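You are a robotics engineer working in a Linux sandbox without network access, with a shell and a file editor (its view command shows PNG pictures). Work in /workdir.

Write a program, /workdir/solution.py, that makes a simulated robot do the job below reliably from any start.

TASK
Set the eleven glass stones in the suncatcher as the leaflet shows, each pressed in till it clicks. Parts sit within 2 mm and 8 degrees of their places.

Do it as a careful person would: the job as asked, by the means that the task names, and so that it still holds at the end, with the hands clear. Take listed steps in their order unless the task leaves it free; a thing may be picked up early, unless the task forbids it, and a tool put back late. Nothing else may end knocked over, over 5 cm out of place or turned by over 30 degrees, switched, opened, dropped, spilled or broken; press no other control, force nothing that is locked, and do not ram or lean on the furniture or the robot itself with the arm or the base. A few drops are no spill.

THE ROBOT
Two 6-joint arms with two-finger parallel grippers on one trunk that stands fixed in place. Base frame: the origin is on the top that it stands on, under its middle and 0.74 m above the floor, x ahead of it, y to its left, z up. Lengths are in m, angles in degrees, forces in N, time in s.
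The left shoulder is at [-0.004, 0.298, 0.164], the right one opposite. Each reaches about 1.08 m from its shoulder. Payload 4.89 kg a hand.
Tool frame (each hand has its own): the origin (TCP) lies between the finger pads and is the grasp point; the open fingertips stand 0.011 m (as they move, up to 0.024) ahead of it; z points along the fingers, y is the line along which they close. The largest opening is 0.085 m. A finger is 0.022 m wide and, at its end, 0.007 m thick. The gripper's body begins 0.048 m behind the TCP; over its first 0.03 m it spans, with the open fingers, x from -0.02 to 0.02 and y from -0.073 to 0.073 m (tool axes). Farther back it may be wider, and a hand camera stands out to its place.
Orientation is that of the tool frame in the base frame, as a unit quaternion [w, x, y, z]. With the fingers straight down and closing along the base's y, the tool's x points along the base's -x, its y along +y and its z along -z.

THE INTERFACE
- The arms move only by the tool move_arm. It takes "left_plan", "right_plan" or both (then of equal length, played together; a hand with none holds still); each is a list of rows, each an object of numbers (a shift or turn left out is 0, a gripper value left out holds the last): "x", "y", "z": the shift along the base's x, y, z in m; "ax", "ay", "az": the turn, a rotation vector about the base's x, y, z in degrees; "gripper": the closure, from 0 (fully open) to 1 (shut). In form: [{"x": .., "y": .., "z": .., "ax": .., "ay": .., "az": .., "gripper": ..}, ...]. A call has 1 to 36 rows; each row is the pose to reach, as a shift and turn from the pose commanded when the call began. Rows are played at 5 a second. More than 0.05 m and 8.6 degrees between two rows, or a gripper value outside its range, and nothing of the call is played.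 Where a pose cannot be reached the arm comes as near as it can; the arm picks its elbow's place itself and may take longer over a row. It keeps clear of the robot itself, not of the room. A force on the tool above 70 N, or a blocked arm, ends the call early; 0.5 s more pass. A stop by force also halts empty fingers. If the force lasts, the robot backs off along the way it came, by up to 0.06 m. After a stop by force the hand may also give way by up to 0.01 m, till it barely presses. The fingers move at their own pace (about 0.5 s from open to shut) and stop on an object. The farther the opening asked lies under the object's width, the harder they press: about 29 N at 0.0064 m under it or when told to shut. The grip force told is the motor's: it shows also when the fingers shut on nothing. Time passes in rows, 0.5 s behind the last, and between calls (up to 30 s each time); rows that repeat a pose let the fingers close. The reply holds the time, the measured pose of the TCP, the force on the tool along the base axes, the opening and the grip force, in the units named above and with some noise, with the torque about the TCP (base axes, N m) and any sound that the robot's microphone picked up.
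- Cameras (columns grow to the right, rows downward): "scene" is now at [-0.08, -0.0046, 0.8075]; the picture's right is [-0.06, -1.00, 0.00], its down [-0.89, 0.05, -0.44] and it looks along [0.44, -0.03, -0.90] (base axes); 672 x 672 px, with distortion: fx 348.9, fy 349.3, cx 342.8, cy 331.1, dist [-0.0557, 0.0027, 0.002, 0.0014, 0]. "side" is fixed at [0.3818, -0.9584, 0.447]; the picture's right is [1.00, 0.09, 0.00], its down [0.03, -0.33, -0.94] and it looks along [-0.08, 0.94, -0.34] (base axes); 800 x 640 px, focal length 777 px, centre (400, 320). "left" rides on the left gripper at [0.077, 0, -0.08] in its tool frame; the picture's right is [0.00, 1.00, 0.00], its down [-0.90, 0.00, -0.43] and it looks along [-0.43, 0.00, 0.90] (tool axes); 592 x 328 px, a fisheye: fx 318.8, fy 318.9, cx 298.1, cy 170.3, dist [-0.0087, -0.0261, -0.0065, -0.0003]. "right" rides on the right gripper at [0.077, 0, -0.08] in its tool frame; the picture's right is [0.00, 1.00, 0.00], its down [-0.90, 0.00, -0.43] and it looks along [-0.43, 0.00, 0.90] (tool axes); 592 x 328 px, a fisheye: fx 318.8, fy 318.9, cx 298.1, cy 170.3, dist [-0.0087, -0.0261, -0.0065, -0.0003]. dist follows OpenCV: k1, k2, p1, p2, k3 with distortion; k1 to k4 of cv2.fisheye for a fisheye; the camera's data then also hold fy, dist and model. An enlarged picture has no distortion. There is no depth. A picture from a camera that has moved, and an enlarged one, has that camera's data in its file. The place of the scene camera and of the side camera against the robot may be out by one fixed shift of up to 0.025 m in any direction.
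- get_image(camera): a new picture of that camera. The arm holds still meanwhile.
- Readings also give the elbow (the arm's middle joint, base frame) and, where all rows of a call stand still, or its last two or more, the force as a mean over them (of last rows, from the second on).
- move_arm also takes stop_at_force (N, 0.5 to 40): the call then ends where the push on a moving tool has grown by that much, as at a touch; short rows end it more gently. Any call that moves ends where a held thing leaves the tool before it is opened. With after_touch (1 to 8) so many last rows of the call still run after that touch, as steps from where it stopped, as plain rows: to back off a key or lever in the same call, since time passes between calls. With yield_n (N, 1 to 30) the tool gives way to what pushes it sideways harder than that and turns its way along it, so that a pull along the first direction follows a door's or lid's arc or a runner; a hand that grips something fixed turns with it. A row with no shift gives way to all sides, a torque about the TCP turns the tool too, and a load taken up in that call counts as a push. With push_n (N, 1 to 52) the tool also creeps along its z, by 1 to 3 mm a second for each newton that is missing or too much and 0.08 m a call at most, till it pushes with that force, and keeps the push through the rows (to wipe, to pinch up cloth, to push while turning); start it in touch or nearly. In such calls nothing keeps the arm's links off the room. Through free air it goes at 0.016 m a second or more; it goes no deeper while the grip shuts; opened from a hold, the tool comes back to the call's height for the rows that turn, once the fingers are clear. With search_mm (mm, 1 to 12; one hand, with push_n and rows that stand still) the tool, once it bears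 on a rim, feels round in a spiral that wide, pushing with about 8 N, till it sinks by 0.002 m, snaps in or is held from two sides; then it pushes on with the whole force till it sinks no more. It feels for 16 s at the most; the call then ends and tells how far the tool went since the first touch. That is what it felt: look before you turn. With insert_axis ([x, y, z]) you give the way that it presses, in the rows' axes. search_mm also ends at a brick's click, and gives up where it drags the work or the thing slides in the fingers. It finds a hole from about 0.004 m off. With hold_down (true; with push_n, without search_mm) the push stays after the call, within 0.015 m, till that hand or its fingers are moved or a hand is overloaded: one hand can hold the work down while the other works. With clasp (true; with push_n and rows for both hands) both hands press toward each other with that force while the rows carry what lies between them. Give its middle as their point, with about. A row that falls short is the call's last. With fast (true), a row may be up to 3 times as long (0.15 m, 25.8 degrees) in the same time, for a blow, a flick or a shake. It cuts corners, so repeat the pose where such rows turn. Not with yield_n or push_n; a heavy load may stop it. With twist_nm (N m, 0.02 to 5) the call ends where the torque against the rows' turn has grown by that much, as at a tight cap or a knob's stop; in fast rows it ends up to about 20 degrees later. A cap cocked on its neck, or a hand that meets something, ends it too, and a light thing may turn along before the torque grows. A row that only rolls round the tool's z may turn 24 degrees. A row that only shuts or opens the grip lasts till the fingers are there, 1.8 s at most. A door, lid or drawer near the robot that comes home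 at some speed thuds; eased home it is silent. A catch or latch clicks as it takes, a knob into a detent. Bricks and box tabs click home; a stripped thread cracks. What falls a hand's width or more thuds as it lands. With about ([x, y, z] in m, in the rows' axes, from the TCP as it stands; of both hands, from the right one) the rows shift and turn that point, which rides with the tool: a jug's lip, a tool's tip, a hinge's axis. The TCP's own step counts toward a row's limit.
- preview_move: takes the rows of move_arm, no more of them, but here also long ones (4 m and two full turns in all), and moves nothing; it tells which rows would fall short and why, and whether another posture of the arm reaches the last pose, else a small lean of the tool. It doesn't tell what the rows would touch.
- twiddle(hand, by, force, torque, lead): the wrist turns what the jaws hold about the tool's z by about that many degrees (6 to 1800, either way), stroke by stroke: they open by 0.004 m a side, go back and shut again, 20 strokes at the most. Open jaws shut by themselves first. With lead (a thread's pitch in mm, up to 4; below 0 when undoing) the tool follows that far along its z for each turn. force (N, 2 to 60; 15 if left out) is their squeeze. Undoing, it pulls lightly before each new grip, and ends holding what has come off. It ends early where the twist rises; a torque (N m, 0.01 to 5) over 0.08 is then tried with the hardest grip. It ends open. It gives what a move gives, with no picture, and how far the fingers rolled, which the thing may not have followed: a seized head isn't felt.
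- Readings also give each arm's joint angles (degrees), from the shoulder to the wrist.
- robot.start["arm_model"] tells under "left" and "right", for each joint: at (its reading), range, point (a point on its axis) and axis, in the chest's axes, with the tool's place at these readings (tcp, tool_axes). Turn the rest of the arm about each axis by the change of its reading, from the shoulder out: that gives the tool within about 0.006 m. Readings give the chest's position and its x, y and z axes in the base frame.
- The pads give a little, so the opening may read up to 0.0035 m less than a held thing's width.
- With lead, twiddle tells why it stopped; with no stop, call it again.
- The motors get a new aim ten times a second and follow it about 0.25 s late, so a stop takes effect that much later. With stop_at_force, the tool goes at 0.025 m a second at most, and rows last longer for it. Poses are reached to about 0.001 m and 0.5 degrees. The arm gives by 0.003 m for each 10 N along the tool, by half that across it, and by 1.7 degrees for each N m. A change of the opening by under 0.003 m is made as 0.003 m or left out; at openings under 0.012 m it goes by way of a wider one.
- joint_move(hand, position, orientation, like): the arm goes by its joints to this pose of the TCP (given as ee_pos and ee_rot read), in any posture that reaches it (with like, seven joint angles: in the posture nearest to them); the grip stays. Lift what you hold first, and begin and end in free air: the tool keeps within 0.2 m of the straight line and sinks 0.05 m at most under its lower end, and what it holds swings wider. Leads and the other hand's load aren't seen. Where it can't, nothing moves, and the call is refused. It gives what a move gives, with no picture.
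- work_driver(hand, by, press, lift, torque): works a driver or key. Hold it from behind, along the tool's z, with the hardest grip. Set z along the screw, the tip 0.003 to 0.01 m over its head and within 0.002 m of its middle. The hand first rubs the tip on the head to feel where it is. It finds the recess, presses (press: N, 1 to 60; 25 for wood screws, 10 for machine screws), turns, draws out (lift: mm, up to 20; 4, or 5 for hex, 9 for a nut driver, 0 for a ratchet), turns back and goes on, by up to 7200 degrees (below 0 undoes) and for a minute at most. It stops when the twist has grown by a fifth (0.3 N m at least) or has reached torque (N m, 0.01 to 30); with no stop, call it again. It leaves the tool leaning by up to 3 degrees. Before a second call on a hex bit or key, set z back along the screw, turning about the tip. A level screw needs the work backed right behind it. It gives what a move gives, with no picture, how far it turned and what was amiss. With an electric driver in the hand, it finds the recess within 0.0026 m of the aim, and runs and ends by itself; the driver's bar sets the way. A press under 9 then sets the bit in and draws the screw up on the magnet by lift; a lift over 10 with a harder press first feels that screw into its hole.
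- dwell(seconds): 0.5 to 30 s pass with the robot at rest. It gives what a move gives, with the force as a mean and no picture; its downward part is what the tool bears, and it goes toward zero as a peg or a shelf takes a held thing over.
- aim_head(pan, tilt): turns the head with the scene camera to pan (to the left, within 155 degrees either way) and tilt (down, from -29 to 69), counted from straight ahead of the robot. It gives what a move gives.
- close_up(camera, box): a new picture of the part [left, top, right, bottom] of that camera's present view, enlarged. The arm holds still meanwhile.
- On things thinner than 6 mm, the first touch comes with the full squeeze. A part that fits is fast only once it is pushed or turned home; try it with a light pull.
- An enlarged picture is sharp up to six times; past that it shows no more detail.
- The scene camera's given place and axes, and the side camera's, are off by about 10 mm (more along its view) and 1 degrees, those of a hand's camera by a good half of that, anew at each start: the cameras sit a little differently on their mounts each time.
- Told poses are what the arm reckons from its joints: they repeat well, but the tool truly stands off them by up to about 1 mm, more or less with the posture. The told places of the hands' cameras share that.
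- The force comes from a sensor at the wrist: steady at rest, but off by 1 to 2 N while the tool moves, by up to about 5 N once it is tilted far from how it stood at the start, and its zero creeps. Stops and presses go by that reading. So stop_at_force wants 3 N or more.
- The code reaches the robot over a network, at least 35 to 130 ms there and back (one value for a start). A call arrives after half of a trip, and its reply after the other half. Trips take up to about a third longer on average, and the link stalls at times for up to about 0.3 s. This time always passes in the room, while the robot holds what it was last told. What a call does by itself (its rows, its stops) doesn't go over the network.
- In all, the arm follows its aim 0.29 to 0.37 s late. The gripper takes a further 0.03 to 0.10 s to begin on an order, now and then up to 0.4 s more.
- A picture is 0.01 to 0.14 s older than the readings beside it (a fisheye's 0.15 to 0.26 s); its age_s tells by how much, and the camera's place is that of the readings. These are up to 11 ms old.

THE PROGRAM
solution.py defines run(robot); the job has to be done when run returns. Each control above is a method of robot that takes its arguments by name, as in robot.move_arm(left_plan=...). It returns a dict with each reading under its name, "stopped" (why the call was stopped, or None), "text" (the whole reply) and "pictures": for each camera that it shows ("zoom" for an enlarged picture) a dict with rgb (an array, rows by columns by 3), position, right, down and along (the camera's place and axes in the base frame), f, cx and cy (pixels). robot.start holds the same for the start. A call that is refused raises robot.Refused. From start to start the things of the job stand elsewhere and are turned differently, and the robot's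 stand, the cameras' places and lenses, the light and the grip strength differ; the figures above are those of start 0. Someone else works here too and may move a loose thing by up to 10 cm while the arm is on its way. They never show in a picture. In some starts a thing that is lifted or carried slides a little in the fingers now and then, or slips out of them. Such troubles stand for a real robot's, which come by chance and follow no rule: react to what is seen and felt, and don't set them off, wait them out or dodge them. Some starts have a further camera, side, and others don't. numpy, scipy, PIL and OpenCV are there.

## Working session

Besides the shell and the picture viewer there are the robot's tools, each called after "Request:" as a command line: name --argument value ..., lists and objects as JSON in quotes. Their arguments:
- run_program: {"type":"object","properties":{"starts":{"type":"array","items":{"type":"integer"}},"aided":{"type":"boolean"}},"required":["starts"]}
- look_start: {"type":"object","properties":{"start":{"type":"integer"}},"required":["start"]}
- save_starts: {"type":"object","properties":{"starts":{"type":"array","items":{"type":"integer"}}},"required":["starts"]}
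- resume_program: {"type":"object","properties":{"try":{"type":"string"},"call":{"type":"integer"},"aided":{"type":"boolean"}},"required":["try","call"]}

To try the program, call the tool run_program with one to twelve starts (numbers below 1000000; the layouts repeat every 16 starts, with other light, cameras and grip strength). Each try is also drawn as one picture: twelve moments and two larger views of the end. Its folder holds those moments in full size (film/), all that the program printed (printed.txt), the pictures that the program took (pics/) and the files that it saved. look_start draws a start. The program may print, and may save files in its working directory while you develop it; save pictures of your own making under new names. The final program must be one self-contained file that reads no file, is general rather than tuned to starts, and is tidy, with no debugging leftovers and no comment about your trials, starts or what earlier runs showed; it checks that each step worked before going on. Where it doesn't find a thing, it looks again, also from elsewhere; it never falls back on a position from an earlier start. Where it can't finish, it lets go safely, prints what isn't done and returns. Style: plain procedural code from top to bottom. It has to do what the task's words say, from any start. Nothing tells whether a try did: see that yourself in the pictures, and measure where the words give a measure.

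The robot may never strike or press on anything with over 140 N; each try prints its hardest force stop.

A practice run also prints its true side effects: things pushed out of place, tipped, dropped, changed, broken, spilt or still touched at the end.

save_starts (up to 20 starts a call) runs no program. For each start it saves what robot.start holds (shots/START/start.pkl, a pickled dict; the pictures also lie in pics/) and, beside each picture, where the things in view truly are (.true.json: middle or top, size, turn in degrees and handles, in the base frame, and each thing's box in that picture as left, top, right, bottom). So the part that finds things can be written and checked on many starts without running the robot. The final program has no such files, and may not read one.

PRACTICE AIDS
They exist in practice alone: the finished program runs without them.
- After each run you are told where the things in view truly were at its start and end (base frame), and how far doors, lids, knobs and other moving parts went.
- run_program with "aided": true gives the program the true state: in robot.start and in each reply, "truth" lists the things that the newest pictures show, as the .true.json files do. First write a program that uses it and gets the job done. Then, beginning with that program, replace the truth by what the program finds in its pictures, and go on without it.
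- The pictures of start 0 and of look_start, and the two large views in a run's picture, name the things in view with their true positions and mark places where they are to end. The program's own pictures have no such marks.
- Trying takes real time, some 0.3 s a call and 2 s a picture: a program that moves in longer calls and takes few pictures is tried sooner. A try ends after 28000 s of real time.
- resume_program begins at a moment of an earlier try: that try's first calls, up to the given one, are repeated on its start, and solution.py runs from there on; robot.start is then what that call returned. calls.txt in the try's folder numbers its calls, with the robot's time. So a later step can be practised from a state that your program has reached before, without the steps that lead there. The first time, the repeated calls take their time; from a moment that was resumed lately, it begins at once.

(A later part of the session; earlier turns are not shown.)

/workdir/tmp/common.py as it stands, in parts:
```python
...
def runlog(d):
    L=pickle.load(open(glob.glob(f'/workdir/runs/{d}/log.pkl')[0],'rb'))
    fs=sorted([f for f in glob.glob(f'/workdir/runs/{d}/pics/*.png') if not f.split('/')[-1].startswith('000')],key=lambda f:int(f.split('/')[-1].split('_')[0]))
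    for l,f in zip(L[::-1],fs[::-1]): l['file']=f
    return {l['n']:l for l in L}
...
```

Request:
run_program --starts '[512,529,546,563,580,597,614,631,652,669,686,703]'

```text
start 512: the program ran to its end; ended at 582 s after 411 calls; force stops 0; side effects: none; picture: runs/029_start512/film.png
truly, at the start (base frame, m): suncatcher frame middle [0.311, 0.131, 0.003], turned 33.0 degrees; large round stone middle [0.42, -0.109, 0.014], turned -78.0 degrees; oval stone middle [0.453, -0.303, 0.008], turned -64.0 degrees; oval stone middle [0.263, -0.313, 0.016], turned -162.0 degrees; oval stone middle [0.311, -0.144, 0.016], turned 54.0 degrees; oval stone middle [0.226, -0.086, 0.016], turned -154.0 degrees; oval stone middle [0.353, -0.28, 0.016], turned -140.0 degrees; small round stone middle [0.339, -0.206, 0.016], turned -32.0 degrees; small round stone middle [0.459, -0.21, 0.008], turned 89.0 degrees; small round stone middle [0.365, -0.141, 0.016], turned -168.0 degrees; small round stone middle [0.255, -0.255, 0.016], turned -99.0 degrees; small round stone middle [0.438, -0.177, 0.008], turned 82.0 degrees; leaflet middle [0.578, 0.035, 0.133], turned -92.0 degrees; window handle middle [0.729, -0.244, 0.587], turned to 0.0 degrees (shut 0.0, open 90.0); teal t-shirt middle [0.38, -0.437, 0.032], its own corners (two of the hem, then the upper outer ends) [[0.384, -0.516, 0.001], [0.376, -0.444, 0.001], [0.478, -0.388, 0.001], [0.303, -0.492, 0.001]], the middle of its top edge [0.402, -0.353, 0.005], 20% lying open; white bead board middle [0.319, -0.19, 0.004], turned -90.0 degrees
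truly, at the end (base frame, m): suncatcher frame middle [0.31, 0.132, 0.003], turned 33.0 degrees; large round stone middle [0.315, 0.125, 0.011], turned -69.0 degrees; oval stone middle [0.313, 0.082, 0.011], turned -93.0 degrees; oval stone middle [0.273, 0.113, 0.011], turned 16.0 degrees; oval stone middle [0.355, 0.109, 0.011], turned -21.0 degrees; oval stone middle [0.342, 0.158, 0.011], turned -129.0 degrees; oval stone middle [0.291, 0.161, 0.011], turned -57.0 degrees; small round stone middle [0.253, 0.148, 0.011], turned 98.0 degrees; small round stone middle [0.378, 0.142, 0.011], turned -172.0 degrees; small round stone middle [0.273, 0.073, 0.011], turned 82.0 degrees; small round stone middle [0.318, 0.191, 0.011], turned -92.0 degrees; small round stone middle [0.351, 0.069, 0.011], turned 63.0 degrees; leaflet middle [0.578, 0.035, 0.133], turned -92.0 degrees; white bead board middle [0.319, -0.19, 0.004], turned -90.0 degrees
truly, parts that move: window handle turns from 0 (shut) to 90 (open) degrees: 0 at the start, 0 to 0 on the way, 0 at the end
Setback: the oval stone is not where it was seen.
All eleven stones are set.

start 529: the program ran to its end; ended at 523 s after 370 calls; force stops 0; side effects: none; picture: runs/029_start529/film.png
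truly, at the start (base frame, m): suncatcher frame middle [0.21, 0.13, 0.003], turned 63.0 degrees; large round stone middle [0.324, -0.177, 0.012], turned -99.0 degrees; oval stone middle [0.235, -0.088, 0.016], turned -85.0 degrees; oval stone middle [0.348, -0.271, 0.008], turned -76.0 degrees; oval stone middle [0.327, -0.11, 0.008], turned 88.0 degrees; oval stone middle [0.157, -0.138, 0.016], turned -118.0 degrees; oval stone middle [0.273, -0.204, 0.016], turned 128.0 degrees; small round stone middle [0.14, -0.229, 0.016], turned 161.0 degrees; small round stone middle [0.159, -0.305, 0.016], turned 35.0 degrees; small round stone middle [0.239, -0.267, 0.016], turned -13.0 degrees; small round stone middle [0.172, -0.088, 0.016], turned -128.0 degrees; small round stone middle [0.111, -0.126, 0.008], turned 119.0 degrees; leaflet middle [0.477, 0.07, 0.133], turned -90.0 degrees; teal t-shirt middle [0.28, -0.437, 0.032], its own corners (two of the hem, then the upper outer ends) [[0.284, -0.516, 0.001], [0.276, -0.444, 0.001], [0.378, -0.388, 0.001], [0.203, -0.492, 0.001]], the middle of its top edge [0.302, -0.353, 0.005], 20% lying open; window handle middle [0.629, -0.244, 0.587], turned to 0.0 degrees (shut 0.0, open 90.0)
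truly, at the end (base frame, m): suncatcher frame middle [0.21, 0.132, 0.003], turned 63.0 degrees; large round stone middle [0.217, 0.128, 0.011], turned -95.0 degrees; oval stone middle [0.224, 0.17, 0.011], turned 80.0 degrees; oval stone middle [0.179, 0.148, 0.011], turned -28.0 degrees; oval stone middle [0.259, 0.134, 0.011], turned -174.0 degrees; oval stone middle [0.236, 0.09, 0.011], turned -63.0 degrees; oval stone middle [0.186, 0.098, 0.011], turned 45.0 degrees; small round stone middle [0.152, 0.118, 0.011], turned 108.0 degrees; small round stone middle [0.206, 0.063, 0.011], turned 39.0 degrees; small round stone middle [0.264, 0.174, 0.011], turned 137.0 degrees; small round stone middle [0.187, 0.187, 0.011], turned 148.0 degrees; small round stone middle [0.276, 0.098, 0.011], turned -124.0 degrees; leaflet middle [0.477, 0.07, 0.133], turned -90.0 degrees; white bead board middle [0.219, -0.19, 0.004], turned -90.0 degrees
truly, parts that move: window handle turns from 0 (shut) to 90 (open) degrees: 0 at the start, 0 to 0 on the way, 0 at the end
All eleven stones are set.

start 546: the program ran to its end; ended at 568 s after 380 calls; force stops 0; side effects: none; picture: runs/029_start546/film.png
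truly, at the start (base frame, m): suncatcher frame middle [0.238, 0.134, 0.003], turned -111.0 degrees; large round stone middle [0.222, -0.247, 0.016], turned -85.0 degrees; oval stone middle [0.396, -0.12, 0.008], turned 81.0 degrees; oval stone middle [0.304, -0.171, 0.016], turned -35.0 degrees; oval stone middle [0.245, -0.121, 0.016], turned 48.0 degrees; oval stone middle [0.154, -0.057, 0.008], turned -11.0 degrees; oval stone middle [0.254, -0.195, 0.016], turned 81.0 degrees; small round stone middle [0.223, -0.055, 0.016], turned -122.0 degrees; small round stone middle [0.36, -0.036, 0.016], turned -141.0 degrees; small round stone middle [0.262, -0.075, 0.016], turned 109.0 degrees; small round stone middle [0.403, -0.168, 0.008], turned 161.0 degrees; small round stone middle [0.331, -0.221, 0.016], turned 178.0 degrees; leaflet middle [0.528, 0.146, 0.133], turned -91.0 degrees; teal t-shirt middle [0.33, -0.387, 0.032], its own corners (two of the hem, then the upper outer ends) [[0.335, -0.466, 0.001], [0.326, -0.394, 0.001], [0.428, -0.337, 0.001], [0.253, -0.442, 0.001]], the middle of its top edge [0.352, -0.303, 0.005], 20% lying open
truly, at the end (base frame, m): suncatcher frame middle [0.241, 0.135, 0.003], turned -111.0 degrees; large round stone middle [0.234, 0.138, 0.011], turned -89.0 degrees; oval stone middle [0.274, 0.123, 0.011], turned -22.0 degrees; oval stone middle [0.21, 0.174, 0.011], turned 123.0 degrees; oval stone middle [0.231, 0.095, 0.011], turned 87.0 degrees; oval stone middle [0.261, 0.172, 0.011], turned -127.0 degrees; oval stone middle [0.192, 0.127, 0.011], turned -164.0 degrees; small round stone middle [0.297, 0.155, 0.011], turned -135.0 degrees; small round stone middle [0.172, 0.162, 0.011], turned -12.0 degrees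; small round stone middle [0.27, 0.083, 0.011], turned 86.0 degrees; small round stone middle [0.192, 0.087, 0.011], turned 45.0 degrees; small round stone middle [0.237, 0.204, 0.011], turned 177.0 degrees; leaflet middle [0.528, 0.146, 0.133], turned -91.0 degrees; white bead board middle [0.269, -0.14, 0.004], turned -90.0 degrees
All eleven stones are set.

start 563: the program ran to its end; ended at 482 s after 349 calls; force stops 0; side effects: none; picture: runs/029_start563/film.png
truly, at the start (base frame, m): suncatcher frame middle [0.181, 0.184, 0.003], turned 26.0 degrees; large round stone middle [0.271, -0.214, 0.016], turned -93.0 degrees; oval stone middle [0.203, -0.055, 0.016], turned -3.0 degrees; oval stone middle [0.212, -0.258, 0.016], turned -83.0 degrees; oval stone middle [0.139, -0.063, 0.016], turned -57.0 degrees; oval stone middle [0.15, -0.25, 0.016], turned -114.0 degrees; oval stone middle [0.172, -0.128, 0.016], turned 72.0 degrees; small round stone middle [0.262, -0.139, 0.016], turned 92.0 degrees; small round stone middle [0.352, -0.163, 0.008], turned -176.0 degrees; small round stone middle [0.351, -0.228, 0.008], turned 57.0 degrees; small round stone middle [0.329, -0.05, 0.008], turned 101.0 degrees; small round stone middle [0.223, -0.18, 0.016], turned -87.0 degrees; leaflet middle [0.468, 0.125, 0.133], turned -91.0 degrees; teal t-shirt middle [0.28, -0.387, 0.032], its own corners (two of the hem, then the upper outer ends) [[0.285, -0.466, 0.001], [0.276, -0.394, 0.001], [0.378, -0.337, 0.001], [0.203, -0.442, 0.001]], the middle of its top edge [0.302, -0.303, 0.005], 20% lying open; window handle middle [0.629, -0.193, 0.587], turned to 0.0 degrees (shut 0.0, open 90.0)
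truly, at the end (base frame, m): suncatcher frame middle [0.181, 0.182, 0.003], turned 27.0 degrees; large round stone middle [0.185, 0.175, 0.011], turned -91.0 degrees; oval stone middle [0.142, 0.168, 0.011], turned -172.0 degrees; oval stone middle [0.215, 0.205, 0.011], turned 44.0 degrees; oval stone middle [0.223, 0.155, 0.011], turned -28.0 degrees; oval stone middle [0.178, 0.132, 0.011], turned -100.0 degrees; oval stone middle [0.166, 0.213, 0.011], turned -63.0 degrees; small round stone middle [0.214, 0.115, 0.011], turned -155.0 degrees; small round stone middle [0.126, 0.205, 0.011], turned -41.0 degrees; small round stone middle [0.196, 0.24, 0.011], turned 58.0 degrees; small round stone middle [0.138, 0.128, 0.011], turned 1.0 degrees; small round stone middle [0.25, 0.184, 0.011], turned -88.0 degrees; leaflet middle [0.468, 0.125, 0.133], turned -91.0 degrees; white bead board middle [0.219, -0.14, 0.004], turned -90.0 degrees
truly, parts that move: window handle turns from 0 (shut) to 90 (open) degrees: 0 at the start, 0 to 0 on the way, 0 at the end
All eleven stones are set.

start 580: the program ran to its end; ended at 476 s after 349 calls; force stops 0; side effects: none; picture: runs/029_start580/film.png
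truly, at the start (base frame, m): suncatcher frame middle [0.181, 0.165, 0.003], turned 49.0 degrees; large round stone middle [0.088, -0.125, 0.008], turned -10.0 degrees; oval stone middle [0.328, -0.098, 0.012], turned -163.0 degrees; oval stone middle [0.221, -0.069, 0.016], turned 159.0 degrees; oval stone middle [0.173, -0.246, 0.016], turned -118.0 degrees; oval stone middle [0.219, -0.129, 0.016], turned 113.0 degrees; oval stone middle [0.199, -0.19, 0.016], turned 167.0 degrees; small round stone middle [0.223, -0.249, 0.016], turned 73.0 degrees; small round stone middle [0.351, -0.177, 0.008], turned 20.0 degrees; small round stone middle [0.284, -0.249, 0.016], turned -42.0 degrees; small round stone middle [0.345, -0.251, 0.008], turned 68.0 degrees; small round stone middle [0.174, -0.074, 0.016], turned 89.0 degrees; leaflet middle [0.479, 0.066, 0.133], turned -89.0 degrees; teal t-shirt middle [0.28, -0.387, 0.032], its own corners (two of the hem, then the upper outer ends) [[0.284, -0.466, 0.001], [0.276, -0.394, 0.001], [0.378, -0.338, 0.001], [0.203, -0.442, 0.001]], the middle of its top edge [0.302, -0.303, 0.005], 20% lying open; window handle middle [0.629, -0.194, 0.587], turned to 0.0 degrees (shut 0.0, open 90.0)
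truly, at the end (base frame, m): suncatcher frame middle [0.181, 0.165, 0.003], turned 51.0 degrees; large round stone middle [0.187, 0.159, 0.011], turned 1.0 degrees; oval stone middle [0.203, 0.199, 0.011], turned -112.0 degrees; oval stone middle [0.23, 0.157, 0.011], turned 177.0 degrees; oval stone middle [0.198, 0.118, 0.011], turned -75.0 degrees; oval stone middle [0.154, 0.187, 0.011], turned 141.0 degrees; oval stone middle [0.151, 0.136, 0.011], turned 32.0 degrees; small round stone middle [0.163, 0.098, 0.011], turned 61.0 degrees; small round stone middle [0.238, 0.117, 0.011], turned -18.0 degrees; small round stone middle [0.17, 0.223, 0.011], turned -134.0 degrees; small round stone middle [0.121, 0.163, 0.011], turned 27.0 degrees; small round stone middle [0.243, 0.195, 0.011], turned 162.0 degrees; leaflet middle [0.479, 0.066, 0.133], turned -89.0 degrees; white bead board middle [0.219, -0.14, 0.004], turned -90.0 degrees
truly, parts that move: window handle turns from 0 (shut) to 90 (open) degrees: 0 at the start, 0 to 0 on the way, 0 at the end
All eleven stones are set.

start 597: the program ran to its end; ended at 557 s after 401 calls; force stops 0; side effects: none; picture: runs/029_start597/film.png
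truly, at the start (base frame, m): suncatcher frame middle [0.28, 0.03, 0.003], turned -61.0 degrees; large round stone middle [0.259, -0.237, 0.016], turned -161.0 degrees; oval stone middle [0.304, -0.156, 0.016], turned -11.0 degrees; oval stone middle [0.313, -0.302, 0.016], turned -69.0 degrees; oval stone middle [0.289, -0.359, 0.016], turned -133.0 degrees; oval stone middle [0.396, -0.229, 0.008], turned 78.0 degrees; oval stone middle [0.223, -0.182, 0.016], turned -163.0 degrees; small round stone middle [0.217, -0.245, 0.016], turned 89.0 degrees; small round stone middle [0.203, -0.348, 0.016], turned 106.0 degrees; small round stone middle [0.368, -0.309, 0.008], turned 95.0 degrees; small round stone middle [0.332, -0.216, 0.016], turned 10.0 degrees; small round stone middle [0.336, -0.347, 0.016], turned -4.0 degrees; leaflet middle [0.528, 0.056, 0.133], turned -90.0 degrees; teal t-shirt middle [0.33, -0.487, 0.032], its own corners (two of the hem, then the upper outer ends) [[0.335, -0.566, 0.001], [0.326, -0.494, 0.001], [0.428, -0.437, 0.001], [0.253, -0.542, 0.001]], the middle of its top edge [0.352, -0.403, 0.005], 20% lying open; white bead board middle [0.249, -0.25, 0.004], turned -86.0 degrees; window handle middle [0.679, -0.293, 0.587], turned to 0.0 degrees (shut 0.0, open 90.0)
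truly, at the end (base frame, m): suncatcher frame middle [0.281, 0.029, 0.003], turned -61.0 degrees; large round stone middle [0.274, 0.025, 0.011], turned -158.0 degrees; oval stone middle [0.311, 0.046, 0.011], turned 29.0 degrees; oval stone middle [0.231, 0.03, 0.011], turned 173.0 degrees; oval stone middle [0.256, -0.014, 0.011], turned -115.0 degrees; oval stone middle [0.266, 0.067, 0.011], turned -79.0 degrees; oval stone middle [0.305, -0.004, 0.011], turned 137.0 degrees; small round stone middle [0.225, 0.07, 0.011], turned -28.0 degrees; small round stone middle [0.216, -0.007, 0.011], turned 93.0 degrees; small round stone middle [0.339, 0.017, 0.011], turned -157.0 degrees; small round stone middle [0.302, 0.085, 0.011], turned 5.0 degrees; small round stone middle [0.287, -0.04, 0.011], turned -9.0 degrees; leaflet middle [0.528, 0.056, 0.133], turned -90.0 degrees; white bead board middle [0.249, -0.25, 0.004], turned -86.0 degrees
truly, parts that move: window handle turns from 0 (shut) to 90 (open) degrees: 0 at the start, 0 to 0 on the way, 0 at the end
Setback: the fingers did not close on the oval stone as they should.
Setback: what lies there does not look like the oval stone.
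All eleven stones are set.

start 614: the program ran to its end; ended at 511 s after 369 calls; force stops 0; side effects: none; picture: runs/029_start614/film.png
truly, at the start (base frame, m): suncatcher frame middle [0.195, 0.091, 0.003], turned -134.0 degrees; large round stone middle [0.111, -0.167, 0.012], turned 155.0 degrees; oval stone middle [0.331, -0.136, 0.008], turned -105.0 degrees; oval stone middle [0.28, -0.109, 0.016], turned -153.0 degrees; oval stone middle [0.333, -0.185, 0.008], turned 4.0 degrees; oval stone middle [0.296, -0.233, 0.016], turned -92.0 degrees; oval stone middle [0.349, -0.234, 0.008], turned 132.0 degrees; small round stone middle [0.23, -0.173, 0.016], turned -115.0 degrees; small round stone middle [0.223, -0.132, 0.016], turned -65.0 degrees; small round stone middle [0.219, -0.1, 0.016], turned -1.0 degrees; small round stone middle [0.171, -0.193, 0.016], turned 49.0 degrees; small round stone middle [0.255, -0.287, 0.016], turned -86.0 degrees; leaflet middle [0.463, 0.084, 0.133], turned -90.0 degrees; window handle middle [0.629, -0.243, 0.587], turned to 0.0 degrees (shut 0.0, open 90.0); teal t-shirt middle [0.28, -0.437, 0.032], its own corners (two of the hem, then the upper outer ends) [[0.285, -0.516, 0.001], [0.276, -0.444, 0.001], [0.378, -0.387, 0.001], [0.203, -0.492, 0.001]], the middle of its top edge [0.302, -0.353, 0.005], 20% lying open
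truly, at the end (base frame, m): suncatcher frame middle [0.195, 0.092, 0.003], turned -135.0 degrees; large round stone middle [0.189, 0.098, 0.011], turned 155.0 degrees; oval stone middle [0.17, 0.06, 0.011], turned -116.0 degrees; oval stone middle [0.227, 0.118, 0.011], turned -153.0 degrees; oval stone middle [0.219, 0.068, 0.011], turned -44.0 degrees; oval stone middle [0.182, 0.14, 0.011], turned 100.0 degrees; oval stone middle [0.146, 0.104, 0.011], turned -9.0 degrees; small round stone middle [0.13, 0.068, 0.011], turned -131.0 degrees; small round stone middle [0.254, 0.088, 0.011], turned -90.0 degrees; small round stone middle [0.2, 0.033, 0.011], turned -6.0 degrees; small round stone middle [0.142, 0.144, 0.011], turned -92.0 degrees; small round stone middle [0.218, 0.157, 0.011], turned 78.0 degrees; leaflet middle [0.463, 0.084, 0.133], turned -90.0 degrees; white bead board middle [0.219, -0.19, 0.004], turned -90.0 degrees
truly, parts that move: window handle turns from 0 (shut) to 90 (open) degrees: 0 at the start, 0 to 0 on the way, 0 at the end
All eleven stones are set.

start 631: the program ran to its end; ended at 571 s after 376 calls; force stops 0; side effects: none; picture: runs/029_start631/film.png
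truly, at the start (base frame, m): suncatcher frame middle [0.176, 0.116, 0.003], turned -165.0 degrees; large round stone middle [0.119, -0.272, 0.014], turned -154.0 degrees; oval stone middle [0.352, -0.208, 0.008], turned 23.0 degrees; oval stone middle [0.317, -0.108, 0.016], turned 17.0 degrees; oval stone middle [0.205, -0.133, 0.016], turned -31.0 degrees; oval stone middle [0.354, -0.264, 0.008], turned -14.0 degrees; oval stone middle [0.172, -0.282, 0.016], turned 99.0 degrees; small round stone middle [0.26, -0.185, 0.016], turned 88.0 degrees; small round stone middle [0.16, -0.133, 0.016], turned -170.0 degrees; small round stone middle [0.269, -0.238, 0.016], turned -24.0 degrees; small round stone middle [0.238, -0.091, 0.016], turned 82.0 degrees; small round stone middle [0.109, -0.105, 0.008], turned -25.0 degrees; leaflet middle [0.469, 0.067, 0.133], turned -86.0 degrees; teal t-shirt middle [0.28, -0.437, 0.032], its own corners (two of the hem, then the upper outer ends) [[0.285, -0.516, 0.001], [0.276, -0.444, 0.001], [0.378, -0.387, 0.001], [0.203, -0.492, 0.001]], the middle of its top edge [0.302, -0.353, 0.005], 20% lying open; window handle middle [0.629, -0.243, 0.587], turned to 0.0 degrees (shut 0.0, open 90.0)
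truly, at the end (base frame, m): suncatcher frame middle [0.261, 0.144, 0.003], turned -168.0 degrees; large round stone middle [0.259, 0.152, 0.011], turned -163.0 degrees; oval stone middle [0.222, 0.131, 0.011], turned -151.0 degrees; oval stone middle [0.277, 0.191, 0.011], turned 66.0 degrees; oval stone middle [0.302, 0.147, 0.011], turned 173.0 degrees; oval stone middle [0.268, 0.11, 0.011], turned -79.0 degrees; oval stone middle [0.227, 0.181, 0.011], turned 137.0 degrees; small round stone middle [0.308, 0.107, 0.011], turned -166.0 degrees; small round stone middle [0.193, 0.159, 0.011], turned 38.0 degrees; small round stone middle [0.316, 0.184, 0.011], turned -16.0 degrees; small round stone middle [0.246, 0.217, 0.011], turned -113.0 degrees; small round stone middle [0.232, 0.092, 0.011], turned -119.0 degrees; leaflet middle [0.469, 0.067, 0.133], turned -86.0 degrees; white bead board middle [0.219, -0.19, 0.004], turned -90.0 degrees; purple cloth middle [0.367, 0.534, 0.016], its own corners [[0.333, 0.646, 0.001], [0.279, 0.511, 0.013], [0.341, 0.376, 0.022], [0.478, 0.557, 0.001]], 37% lying open
truly, parts that move: window handle turns from 0 (shut) to 90 (open) degrees: 0 at the start, 0 to 0 on the way, 0 at the end
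Setback: the frame is not where it was.
All eleven stones are set.

start 652: the program ran to its end; ended at 486 s after 351 calls; force stops 1, the hardest at 70 N; side effects: none; picture: runs/029_start652/film.png
truly, at the start (base frame, m): suncatcher frame middle [0.193, 0.084, 0.003], turned -179.0 degrees; large round stone middle [0.268, -0.172, 0.016], turned 147.0 degrees; oval stone middle [0.23, -0.106, 0.016], turned 78.0 degrees; oval stone middle [0.281, -0.22, 0.016], turned 7.0 degrees; oval stone middle [0.232, -0.267, 0.016], turned -87.0 degrees; oval stone middle [0.157, -0.1, 0.016], turned 13.0 degrees; oval stone middle [0.345, -0.235, 0.008], turned 69.0 degrees; small round stone middle [0.327, -0.123, 0.008], turned 34.0 degrees; small round stone middle [0.143, -0.202, 0.016], turned -77.0 degrees; small round stone middle [0.313, -0.303, 0.016], turned -87.0 degrees; small round stone middle [0.166, -0.31, 0.016], turned 13.0 degrees; small round stone middle [0.359, -0.159, 0.008], turned 87.0 degrees; leaflet middle [0.477, 0.054, 0.133], turned -92.0 degrees; window handle middle [0.629, -0.243, 0.587], turned to 0.0 degrees (shut 0.0, open 90.0); white bead board middle [0.219, -0.19, 0.004], turned -90.0 degrees; teal t-shirt middle [0.28, -0.437, 0.032], its own corners (two of the hem, then the upper outer ends) [[0.285, -0.516, 0.001], [0.276, -0.444, 0.001], [0.378, -0.387, 0.001], [0.203, -0.492, 0.001]], the middle of its top edge [0.302, -0.353, 0.005], 20% lying open
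truly, at the end (base frame, m): suncatcher frame middle [0.191, 0.086, 0.003], turned 180.0 degrees; large round stone middle [0.191, 0.095, 0.011], turned 145.0 degrees; oval stone middle [0.151, 0.081, 0.011], turned -162.0 degrees; oval stone middle [0.217, 0.129, 0.011], turned 54.0 degrees; oval stone middle [0.191, 0.052, 0.011], turned -90.0 degrees; oval stone middle [0.232, 0.081, 0.011], turned -19.0 degrees; oval stone middle [0.166, 0.129, 0.011], turned 126.0 degrees; small round stone middle [0.23, 0.041, 0.011], turned 13.0 degrees; small round stone middle [0.153, 0.041, 0.011], turned -85.0 degrees; small round stone middle [0.192, 0.161, 0.011], turned -172.0 degrees; small round stone middle [0.129, 0.115, 0.011], turned -21.0 degrees; small round stone middle [0.254, 0.115, 0.011], turned 49.0 degrees; leaflet middle [0.477, 0.054, 0.133], turned -92.0 degrees; white bead board middle [0.219, -0.19, 0.004], turned -90.0 degrees
truly, parts that move: window handle turns from 0 (shut) to 90 (open) degrees: 0 at the start, 0 to 0 on the way, 0 at the end
All eleven stones are set.

start 669: the program ran to its end; ended at 511 s after 346 calls; force stops 0; side effects: none; picture: runs/029_start669/film.png
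truly, at the start (base frame, m): suncatcher frame middle [0.286, 0.179, 0.003], turned 8.0 degrees; large round stone middle [0.283, -0.125, 0.016], turned 177.0 degrees; oval stone middle [0.404, -0.16, 0.008], turned 79.0 degrees; oval stone middle [0.307, -0.181, 0.016], turned 50.0 degrees; oval stone middle [0.273, -0.254, 0.016], turned 118.0 degrees; oval stone middle [0.352, -0.04, 0.016], turned -13.0 degrees; oval stone middle [0.223, -0.189, 0.016], turned -177.0 degrees; small round stone middle [0.251, -0.06, 0.016], turned -142.0 degrees; small round stone middle [0.358, -0.152, 0.016], turned 96.0 degrees; small round stone middle [0.393, -0.085, 0.008], turned -119.0 degrees; small round stone middle [0.215, -0.246, 0.016], turned 16.0 degrees; small round stone middle [0.157, -0.041, 0.008], turned -95.0 degrees; leaflet middle [0.519, 0.115, 0.133], turned -90.0 degrees; window handle middle [0.679, -0.193, 0.587], turned to 0.0 degrees (shut 0.0, open 90.0); teal t-shirt middle [0.33, -0.387, 0.032], its own corners (two of the hem, then the upper outer ends) [[0.335, -0.466, 0.001], [0.326, -0.394, 0.001], [0.428, -0.337, 0.001], [0.253, -0.442, 0.001]], the middle of its top edge [0.352, -0.303, 0.005], 20% lying open; white bead board middle [0.269, -0.14, 0.004], turned -90.0 degrees
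truly, at the end (base frame, m): suncatcher frame middle [0.286, 0.18, 0.003], turned 7.0 degrees; large round stone middle [0.287, 0.172, 0.011], turned -177.0 degrees; oval stone middle [0.316, 0.141, 0.011], turned -47.0 degrees; oval stone middle [0.245, 0.18, 0.011], turned -11.0 degrees; oval stone middle [0.281, 0.215, 0.011], turned -82.0 degrees; oval stone middle [0.326, 0.19, 0.011], turned 25.0 degrees; oval stone middle [0.266, 0.134, 0.011], turned 61.0 degrees; small round stone middle [0.295, 0.107, 0.011], turned -164.0 degrees; small round stone middle [0.319, 0.23, 0.011], turned -104.0 degrees; small round stone middle [0.227, 0.144, 0.011], turned 93.0 degrees; small round stone middle [0.242, 0.22, 0.011], turned -76.0 degrees; small round stone middle [0.352, 0.16, 0.011], turned -94.0 degrees; leaflet middle [0.519, 0.115, 0.133], turned -90.0 degrees; white bead board middle [0.269, -0.14, 0.004], turned -90.0 degrees
truly, parts that move: window handle turns from 0 (shut) to 90 (open) degrees: 0 at the start, 0 to 0 on the way, 0 at the end
All eleven stones are set.

start 686: the program ran to its end; ended at 520 s after 359 calls; force stops 0; side effects: none; picture: runs/029_start686/film.png
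truly, at the start (base frame, m): suncatcher frame middle [0.191, 0.129, 0.003], turned -158.0 degrees; large round stone middle [0.154, -0.268, 0.016], turned -54.0 degrees; oval stone middle [0.139, -0.197, 0.016], turned 12.0 degrees; oval stone middle [0.185, -0.104, 0.016], turned 68.0 degrees; oval stone middle [0.245, -0.297, 0.016], turned 82.0 degrees; oval stone middle [0.114, -0.113, 0.012], turned -53.0 degrees; oval stone middle [0.272, -0.192, 0.016], turned 59.0 degrees; small round stone middle [0.35, -0.188, 0.008], turned -53.0 degrees; small round stone middle [0.353, -0.144, 0.008], turned 18.0 degrees; small round stone middle [0.349, -0.304, 0.008], turned 6.0 degrees; small round stone middle [0.282, -0.139, 0.016], turned 59.0 degrees; small round stone middle [0.284, -0.276, 0.016], turned -100.0 degrees; leaflet middle [0.473, 0.118, 0.133], turned -91.0 degrees; window handle middle [0.629, -0.243, 0.587], turned to 0.0 degrees (shut 0.0, open 90.0); teal t-shirt middle [0.28, -0.437, 0.032], its own corners (two of the hem, then the upper outer ends) [[0.285, -0.516, 0.001], [0.276, -0.444, 0.001], [0.378, -0.387, 0.001], [0.203, -0.492, 0.001]], the middle of its top edge [0.302, -0.353, 0.005], 20% lying open
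truly, at the end (base frame, m): suncatcher frame middle [0.191, 0.098, 0.003], turned -158.0 degrees; large round stone middle [0.188, 0.106, 0.011], turned -47.0 degrees; oval stone middle [0.198, 0.148, 0.011], turned -104.0 degrees; oval stone middle [0.231, 0.109, 0.011], turned -176.0 degrees; oval stone middle [0.204, 0.066, 0.011], turned 110.0 degrees; oval stone middle [0.151, 0.129, 0.011], turned -33.0 degrees; oval stone middle [0.155, 0.079, 0.011], turned -141.0 degrees; small round stone middle [0.244, 0.071, 0.011], turned -55.0 degrees; small round stone middle [0.172, 0.042, 0.011], turned 26.0 degrees; small round stone middle [0.122, 0.102, 0.011], turned -51.0 degrees; small round stone middle [0.239, 0.149, 0.011], turned -127.0 degrees; small round stone middle [0.163, 0.167, 0.011], turned 137.0 degrees; leaflet middle [0.473, 0.118, 0.133], turned -91.0 degrees; white bead board middle [0.219, -0.19, 0.004], turned -90.0 degrees
truly, parts that move: window handle turns from 0 (shut) to 90 (open) degrees: 0 at the start, 0 to 0 on the way, 0 at the end
All eleven stones are set.

start 703: the program ran to its end; ended at 502 s after 346 calls; force stops 0; side effects: none; picture: runs/029_start703/film.png
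truly, at the start (base frame, m): suncatcher frame middle [0.376, 0.164, 0.003], turned -154.0 degrees; large round stone middle [0.357, -0.099, 0.016], turned -173.0 degrees; oval stone middle [0.256, -0.14, 0.008], turned -169.0 degrees; oval stone middle [0.256, -0.059, 0.008], turned -106.0 degrees; oval stone middle [0.342, -0.169, 0.016], turned -24.0 degrees; oval stone middle [0.432, -0.1, 0.016], turned -107.0 degrees; oval stone middle [0.285, -0.236, 0.016], turned 70.0 degrees; small round stone middle [0.477, -0.156, 0.008], turned -77.0 degrees; small round stone middle [0.414, -0.16, 0.016], turned -84.0 degrees; small round stone middle [0.38, -0.248, 0.016], turned 34.0 degrees; small round stone middle [0.478, -0.256, 0.008], turned 55.0 degrees; small round stone middle [0.325, -0.057, 0.016], turned 55.0 degrees; leaflet middle [0.626, 0.127, 0.133], turned -89.0 degrees; teal t-shirt middle [0.43, -0.387, 0.032], its own corners (two of the hem, then the upper outer ends) [[0.434, -0.466, 0.001], [0.426, -0.394, 0.001], [0.528, -0.338, 0.001], [0.353, -0.442, 0.001]], the middle of its top edge [0.452, -0.303, 0.005], 20% lying open; white bead board middle [0.369, -0.14, 0.004], turned -90.0 degrees
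truly, at the end (base frame, m): suncatcher frame middle [0.377, 0.163, 0.003], turned -155.0 degrees; large round stone middle [0.374, 0.171, 0.011], turned -179.0 degrees; oval stone middle [0.381, 0.213, 0.011], turned -100.0 degrees; oval stone middle [0.342, 0.141, 0.011], turned -136.0 degrees; oval stone middle [0.336, 0.191, 0.011], turned -29.0 degrees; oval stone middle [0.392, 0.132, 0.011], turned -64.0 degrees; oval stone middle [0.416, 0.176, 0.011], turned -172.0 degrees; small round stone middle [0.432, 0.139, 0.011], turned 33.0 degrees; small round stone middle [0.308, 0.162, 0.011], turned -135.0 degrees; small round stone middle [0.422, 0.216, 0.011], turned -157.0 degrees; small round stone middle [0.362, 0.106, 0.011], turned -23.0 degrees; small round stone middle [0.345, 0.23, 0.011], turned -32.0 degrees; leaflet middle [0.626, 0.127, 0.133], turned -89.0 degrees; white bead board middle [0.369, -0.14, 0.004], turned -90.0 degrees
All eleven stones are set.
```

```bash
cd /workdir; cat runs/028_start205/printed.txt; python3 - <<'EOF'
import re
for s in (205,204):
    L=[l.split() for l in open(f'/workdir/runs/028_start{s}/calls.txt') if l[0].isdigit()]
    ab={'move_arm':'m','close_up':'Z','get_image':'G','preview_move':'p'}
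    print(s,' '.join((l[0] if ab.get(l[3])=='G' else '')+ab.get(l[3],l[3]) for l in L if len(l)>3))
EOF
ls runs/028_start205/pics | grep png | tr '\n' ' '
```

```text
Setback: the fingers did not close on the oval stone as they should.
All eleven stones are set.
205 m m m m m m 7G m 9G m 11G m 13G m 15G p m Z p m Z p m Z p m Z p m Z p m Z m p m Z p m Z m p m Z m m m m m Z p m Z m m m m m m m p m Z p m Z m p m Z m m m m m Z p m Z m m m m m m m p m Z p m Z m p m Z m m m m m Z p m Z m m m m m m m p m Z p m Z m p m Z m m m m m Z p m Z m m m m m m m p m Z p m Z m p m Z m m m m m m m m m m 159G m 161G m 163G m 165G m 167G p m Z m p m Z p m Z m p m Z m m m m m Z p m Z m m m m m m m p m Z p m Z m p m Z m m m m m Z p m Z m m m m m m m p m Z p m Z m p m Z m m m m m Z p m Z m m m m m m m p m Z p m Z m p m Z m m m m m Z p m Z m m m m m m m p m Z p m Z m p m Z m m m m m Z p m m m m m m p m Z p m Z m p m Z m m m m m Z p m Z m m m m m m m p m Z p m Z m p m Z m m m m m Z p m Z m m m m m m m p m Z p m Z m p m Z m m m m m Z p m Z m m m m m m m p m Z m
204 m m m m m 6G m 8G m 10G m 12G m 14G p m Z p m Z p m Z p m Z p m Z p m Z m p m Z p m Z m p m Z m m m m m Z p m Z m m m m m m m p m Z p m Z m p m Z m m m m m Z p m Z m m m m m m m p m Z p m Z m p m Z m m m m m Z p m Z m m m m m m m p m Z p m Z m p m Z m m m m m Z p m Z m m m m m m m p m Z p m Z m p m Z m m m m m Z p m Z m m m m m m m p m Z p m Z m p m Z m m m m m Z p m Z m m m m m m m p m Z p m Z m p m Z m m m m m Z p m Z m m m m m m m p m Z p m Z m p m Z m m m m m Z p m Z m m m m m m m p m Z p m Z m p m Z m m m m m Z p m m Z m m m m m m m p m Z p m Z m p m Z m m m m m Z p m Z m m m m m m m p m Z p m Z m p m Z m m m m m Z p m m m m m 317G m 319G m 321G m 323G m 325G p m Z m p m Z p m Z m p m Z m m m m m Z p m m m m m m p m Z p m Z m p m Z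 m m m m m Z p m m m m m m p m Z p m Z m p m Z m m m m m Z p m Z m m m m m m m p m Z m
000_left.png 000_right.png 000_scene.png 000_side.png 009_left.png 011_left.png 013_left.png 016_left.png 018_left.png 022_zoom.png 025_zoom.png 029_zoom.png 032_zoom.png 036_zoom.png 039_zoom.png 044_zoom.png 048_zoom.png 052_zoom.png 060_zoom.png 064_zoom.png 076_zoom.png 079_zoom.png 084_zoom.png 091_zoom.png 095_zoom.png 107_zoom.png 110_zoom.png 115_zoom.png 122_zoom.png 125_zoom.png 137_zoom.png 141_zoom.png 145_zoom.png 152_zoom.png 156_zoom.png 167_zoom.png 170_zoom.png 175_zoom.png 187_left.png 189_left.png 191_left.png 194_left.png 196_left.png 199_zoom.png 203_zoom.png 207_zoom.png 211_zoom.png 218_zoom.png 221_zoom.png 232_zoom.png 235_zoom.png 239_zoom.png 246_zoom.png 249_zoom.png 260_zoom.png 263_zoom.png 268_zoom.png 274_zoom.png 277_zoom.png 288_zoom.png 291_zoom.png 296_zoom.png 302_zoom.png 305_zoom.png 316_zoom.png 319_zoom.png 324_zoom.png 330_zoom.png 341_zoom.png 344_zoom.png 348_zoom.png 354_zoom.png 358_zoom.png 368_zoom.png 371_zoom.png 375_zoom.png 382_zoom.png 385_zoom.png 395_zoom.png 399_zoom.png 403_zoom.png 409_zoom.png 412_zoom.png 423_zoom.png 
```

```bash
cd /workdir; python3 - <<'EOF'
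import glob,cv2,numpy as np
L=[l.split() for l in open('/workdir/runs/029_start597/calls.txt') if l[0].isdigit()]
ab={'move_arm':'m','close_up':'Z','get_image':'G','preview_move':'p'}
print(' '.join((l[0] if ab.get(l[3])=='G' else '')+ab.get(l[3],l[3]) for l in L if len(l)>3))
def sheet(d,before,after):
    fs=sorted(f for f in glob.glob(f'runs/{d}/pics/*.png') if '000_' not in f)
    k=[i for i,f in enumerate(fs) if 'left' in f][5]
    sel=fs[k-before:k+after]; print([f.split('/')[-1] for f in sel])
    ims=[]
    for f in sel:
        im=cv2.imread(f); s=min(400/im.shape[1],260/im.shape[0]); im=cv2.resize(im,None,fx=s,fy=s)
        c=np.zeros((260,400,3),np.uint8); c[:im.shape[0],:im.shape[1]]=im
        cv2.putText(c,f.split('/')[-1],(4,16),0,0.5,(0,255,0),1); ims.append(c)
    while len(ims)%4: ims.append(np.zeros_like(ims[0]))
    cv2.imwrite(f'tmp/sheet_{d}.png',np.vstack([np.hstack(ims[i:i+4]) for i in range(0,len(ims),4)]))
sheet('028_start205',3,9); sheet('029_start597',3,13)
EOF
```

```text
m m m m m 6G m 8G m 10G m 12G m 14G p m Z p m Z p m Z p m Z p m Z p m Z m p m Z p m Z m p m Z m m m m m Z p m Z m m m m m m m p m Z p m Z m p m Z m m m m m Z p m Z m m m m m m m p m Z p m Z m p m Z m m m m m Z p m Z m m m m m m m p m Z p m Z m p m Z m m m m m m m m m m 132G m 134G m 136G m 138G m 140G p m Z m p m Z p m Z m m m 154G m 156G m 158G m 160G m 162G p m Z m p m Z p m Z m p m Z m m m m m Z p m Z m m m m m m m p m Z p m Z m p m Z m m m m m Z p m Z m m m m m m m p m Z p m Z m p m Z m m m m m Z p m Z m m m m m m m p m Z p m Z m p m Z m m m m m Z p m Z m m m m m m m p m Z p m Z m p m Z m m m m m Z p m Z m m m m m m m p m Z p m Z m p m Z m m m m m Z p m Z m m m m m m m p m Z p m Z m p m Z m m m m m Z p m Z m m m m m m m p m Z p m Z m p m Z m m m m m Z p m m m m m m p m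 Z p m Z m p m Z m m m m m Z p m Z m m m m m m m p m Z m
['167_zoom.png', '170_zoom.png', '175_zoom.png', '187_left.png', '189_left.png', '191_left.png', '194_left.png', '196_left.png', '199_zoom.png', '203_zoom.png', '207_zoom.png', '211_zoom.png']
['136_zoom.png', '140_zoom.png', '144_zoom.png', '157_left.png', '159_left.png', '161_left.png', '163_left.png', '166_left.png', '169_zoom.png', '173_zoom.png', '177_zoom.png', '181_left.png', '183_left.png', '186_left.png', '188_left.png', '190_left.png']
```

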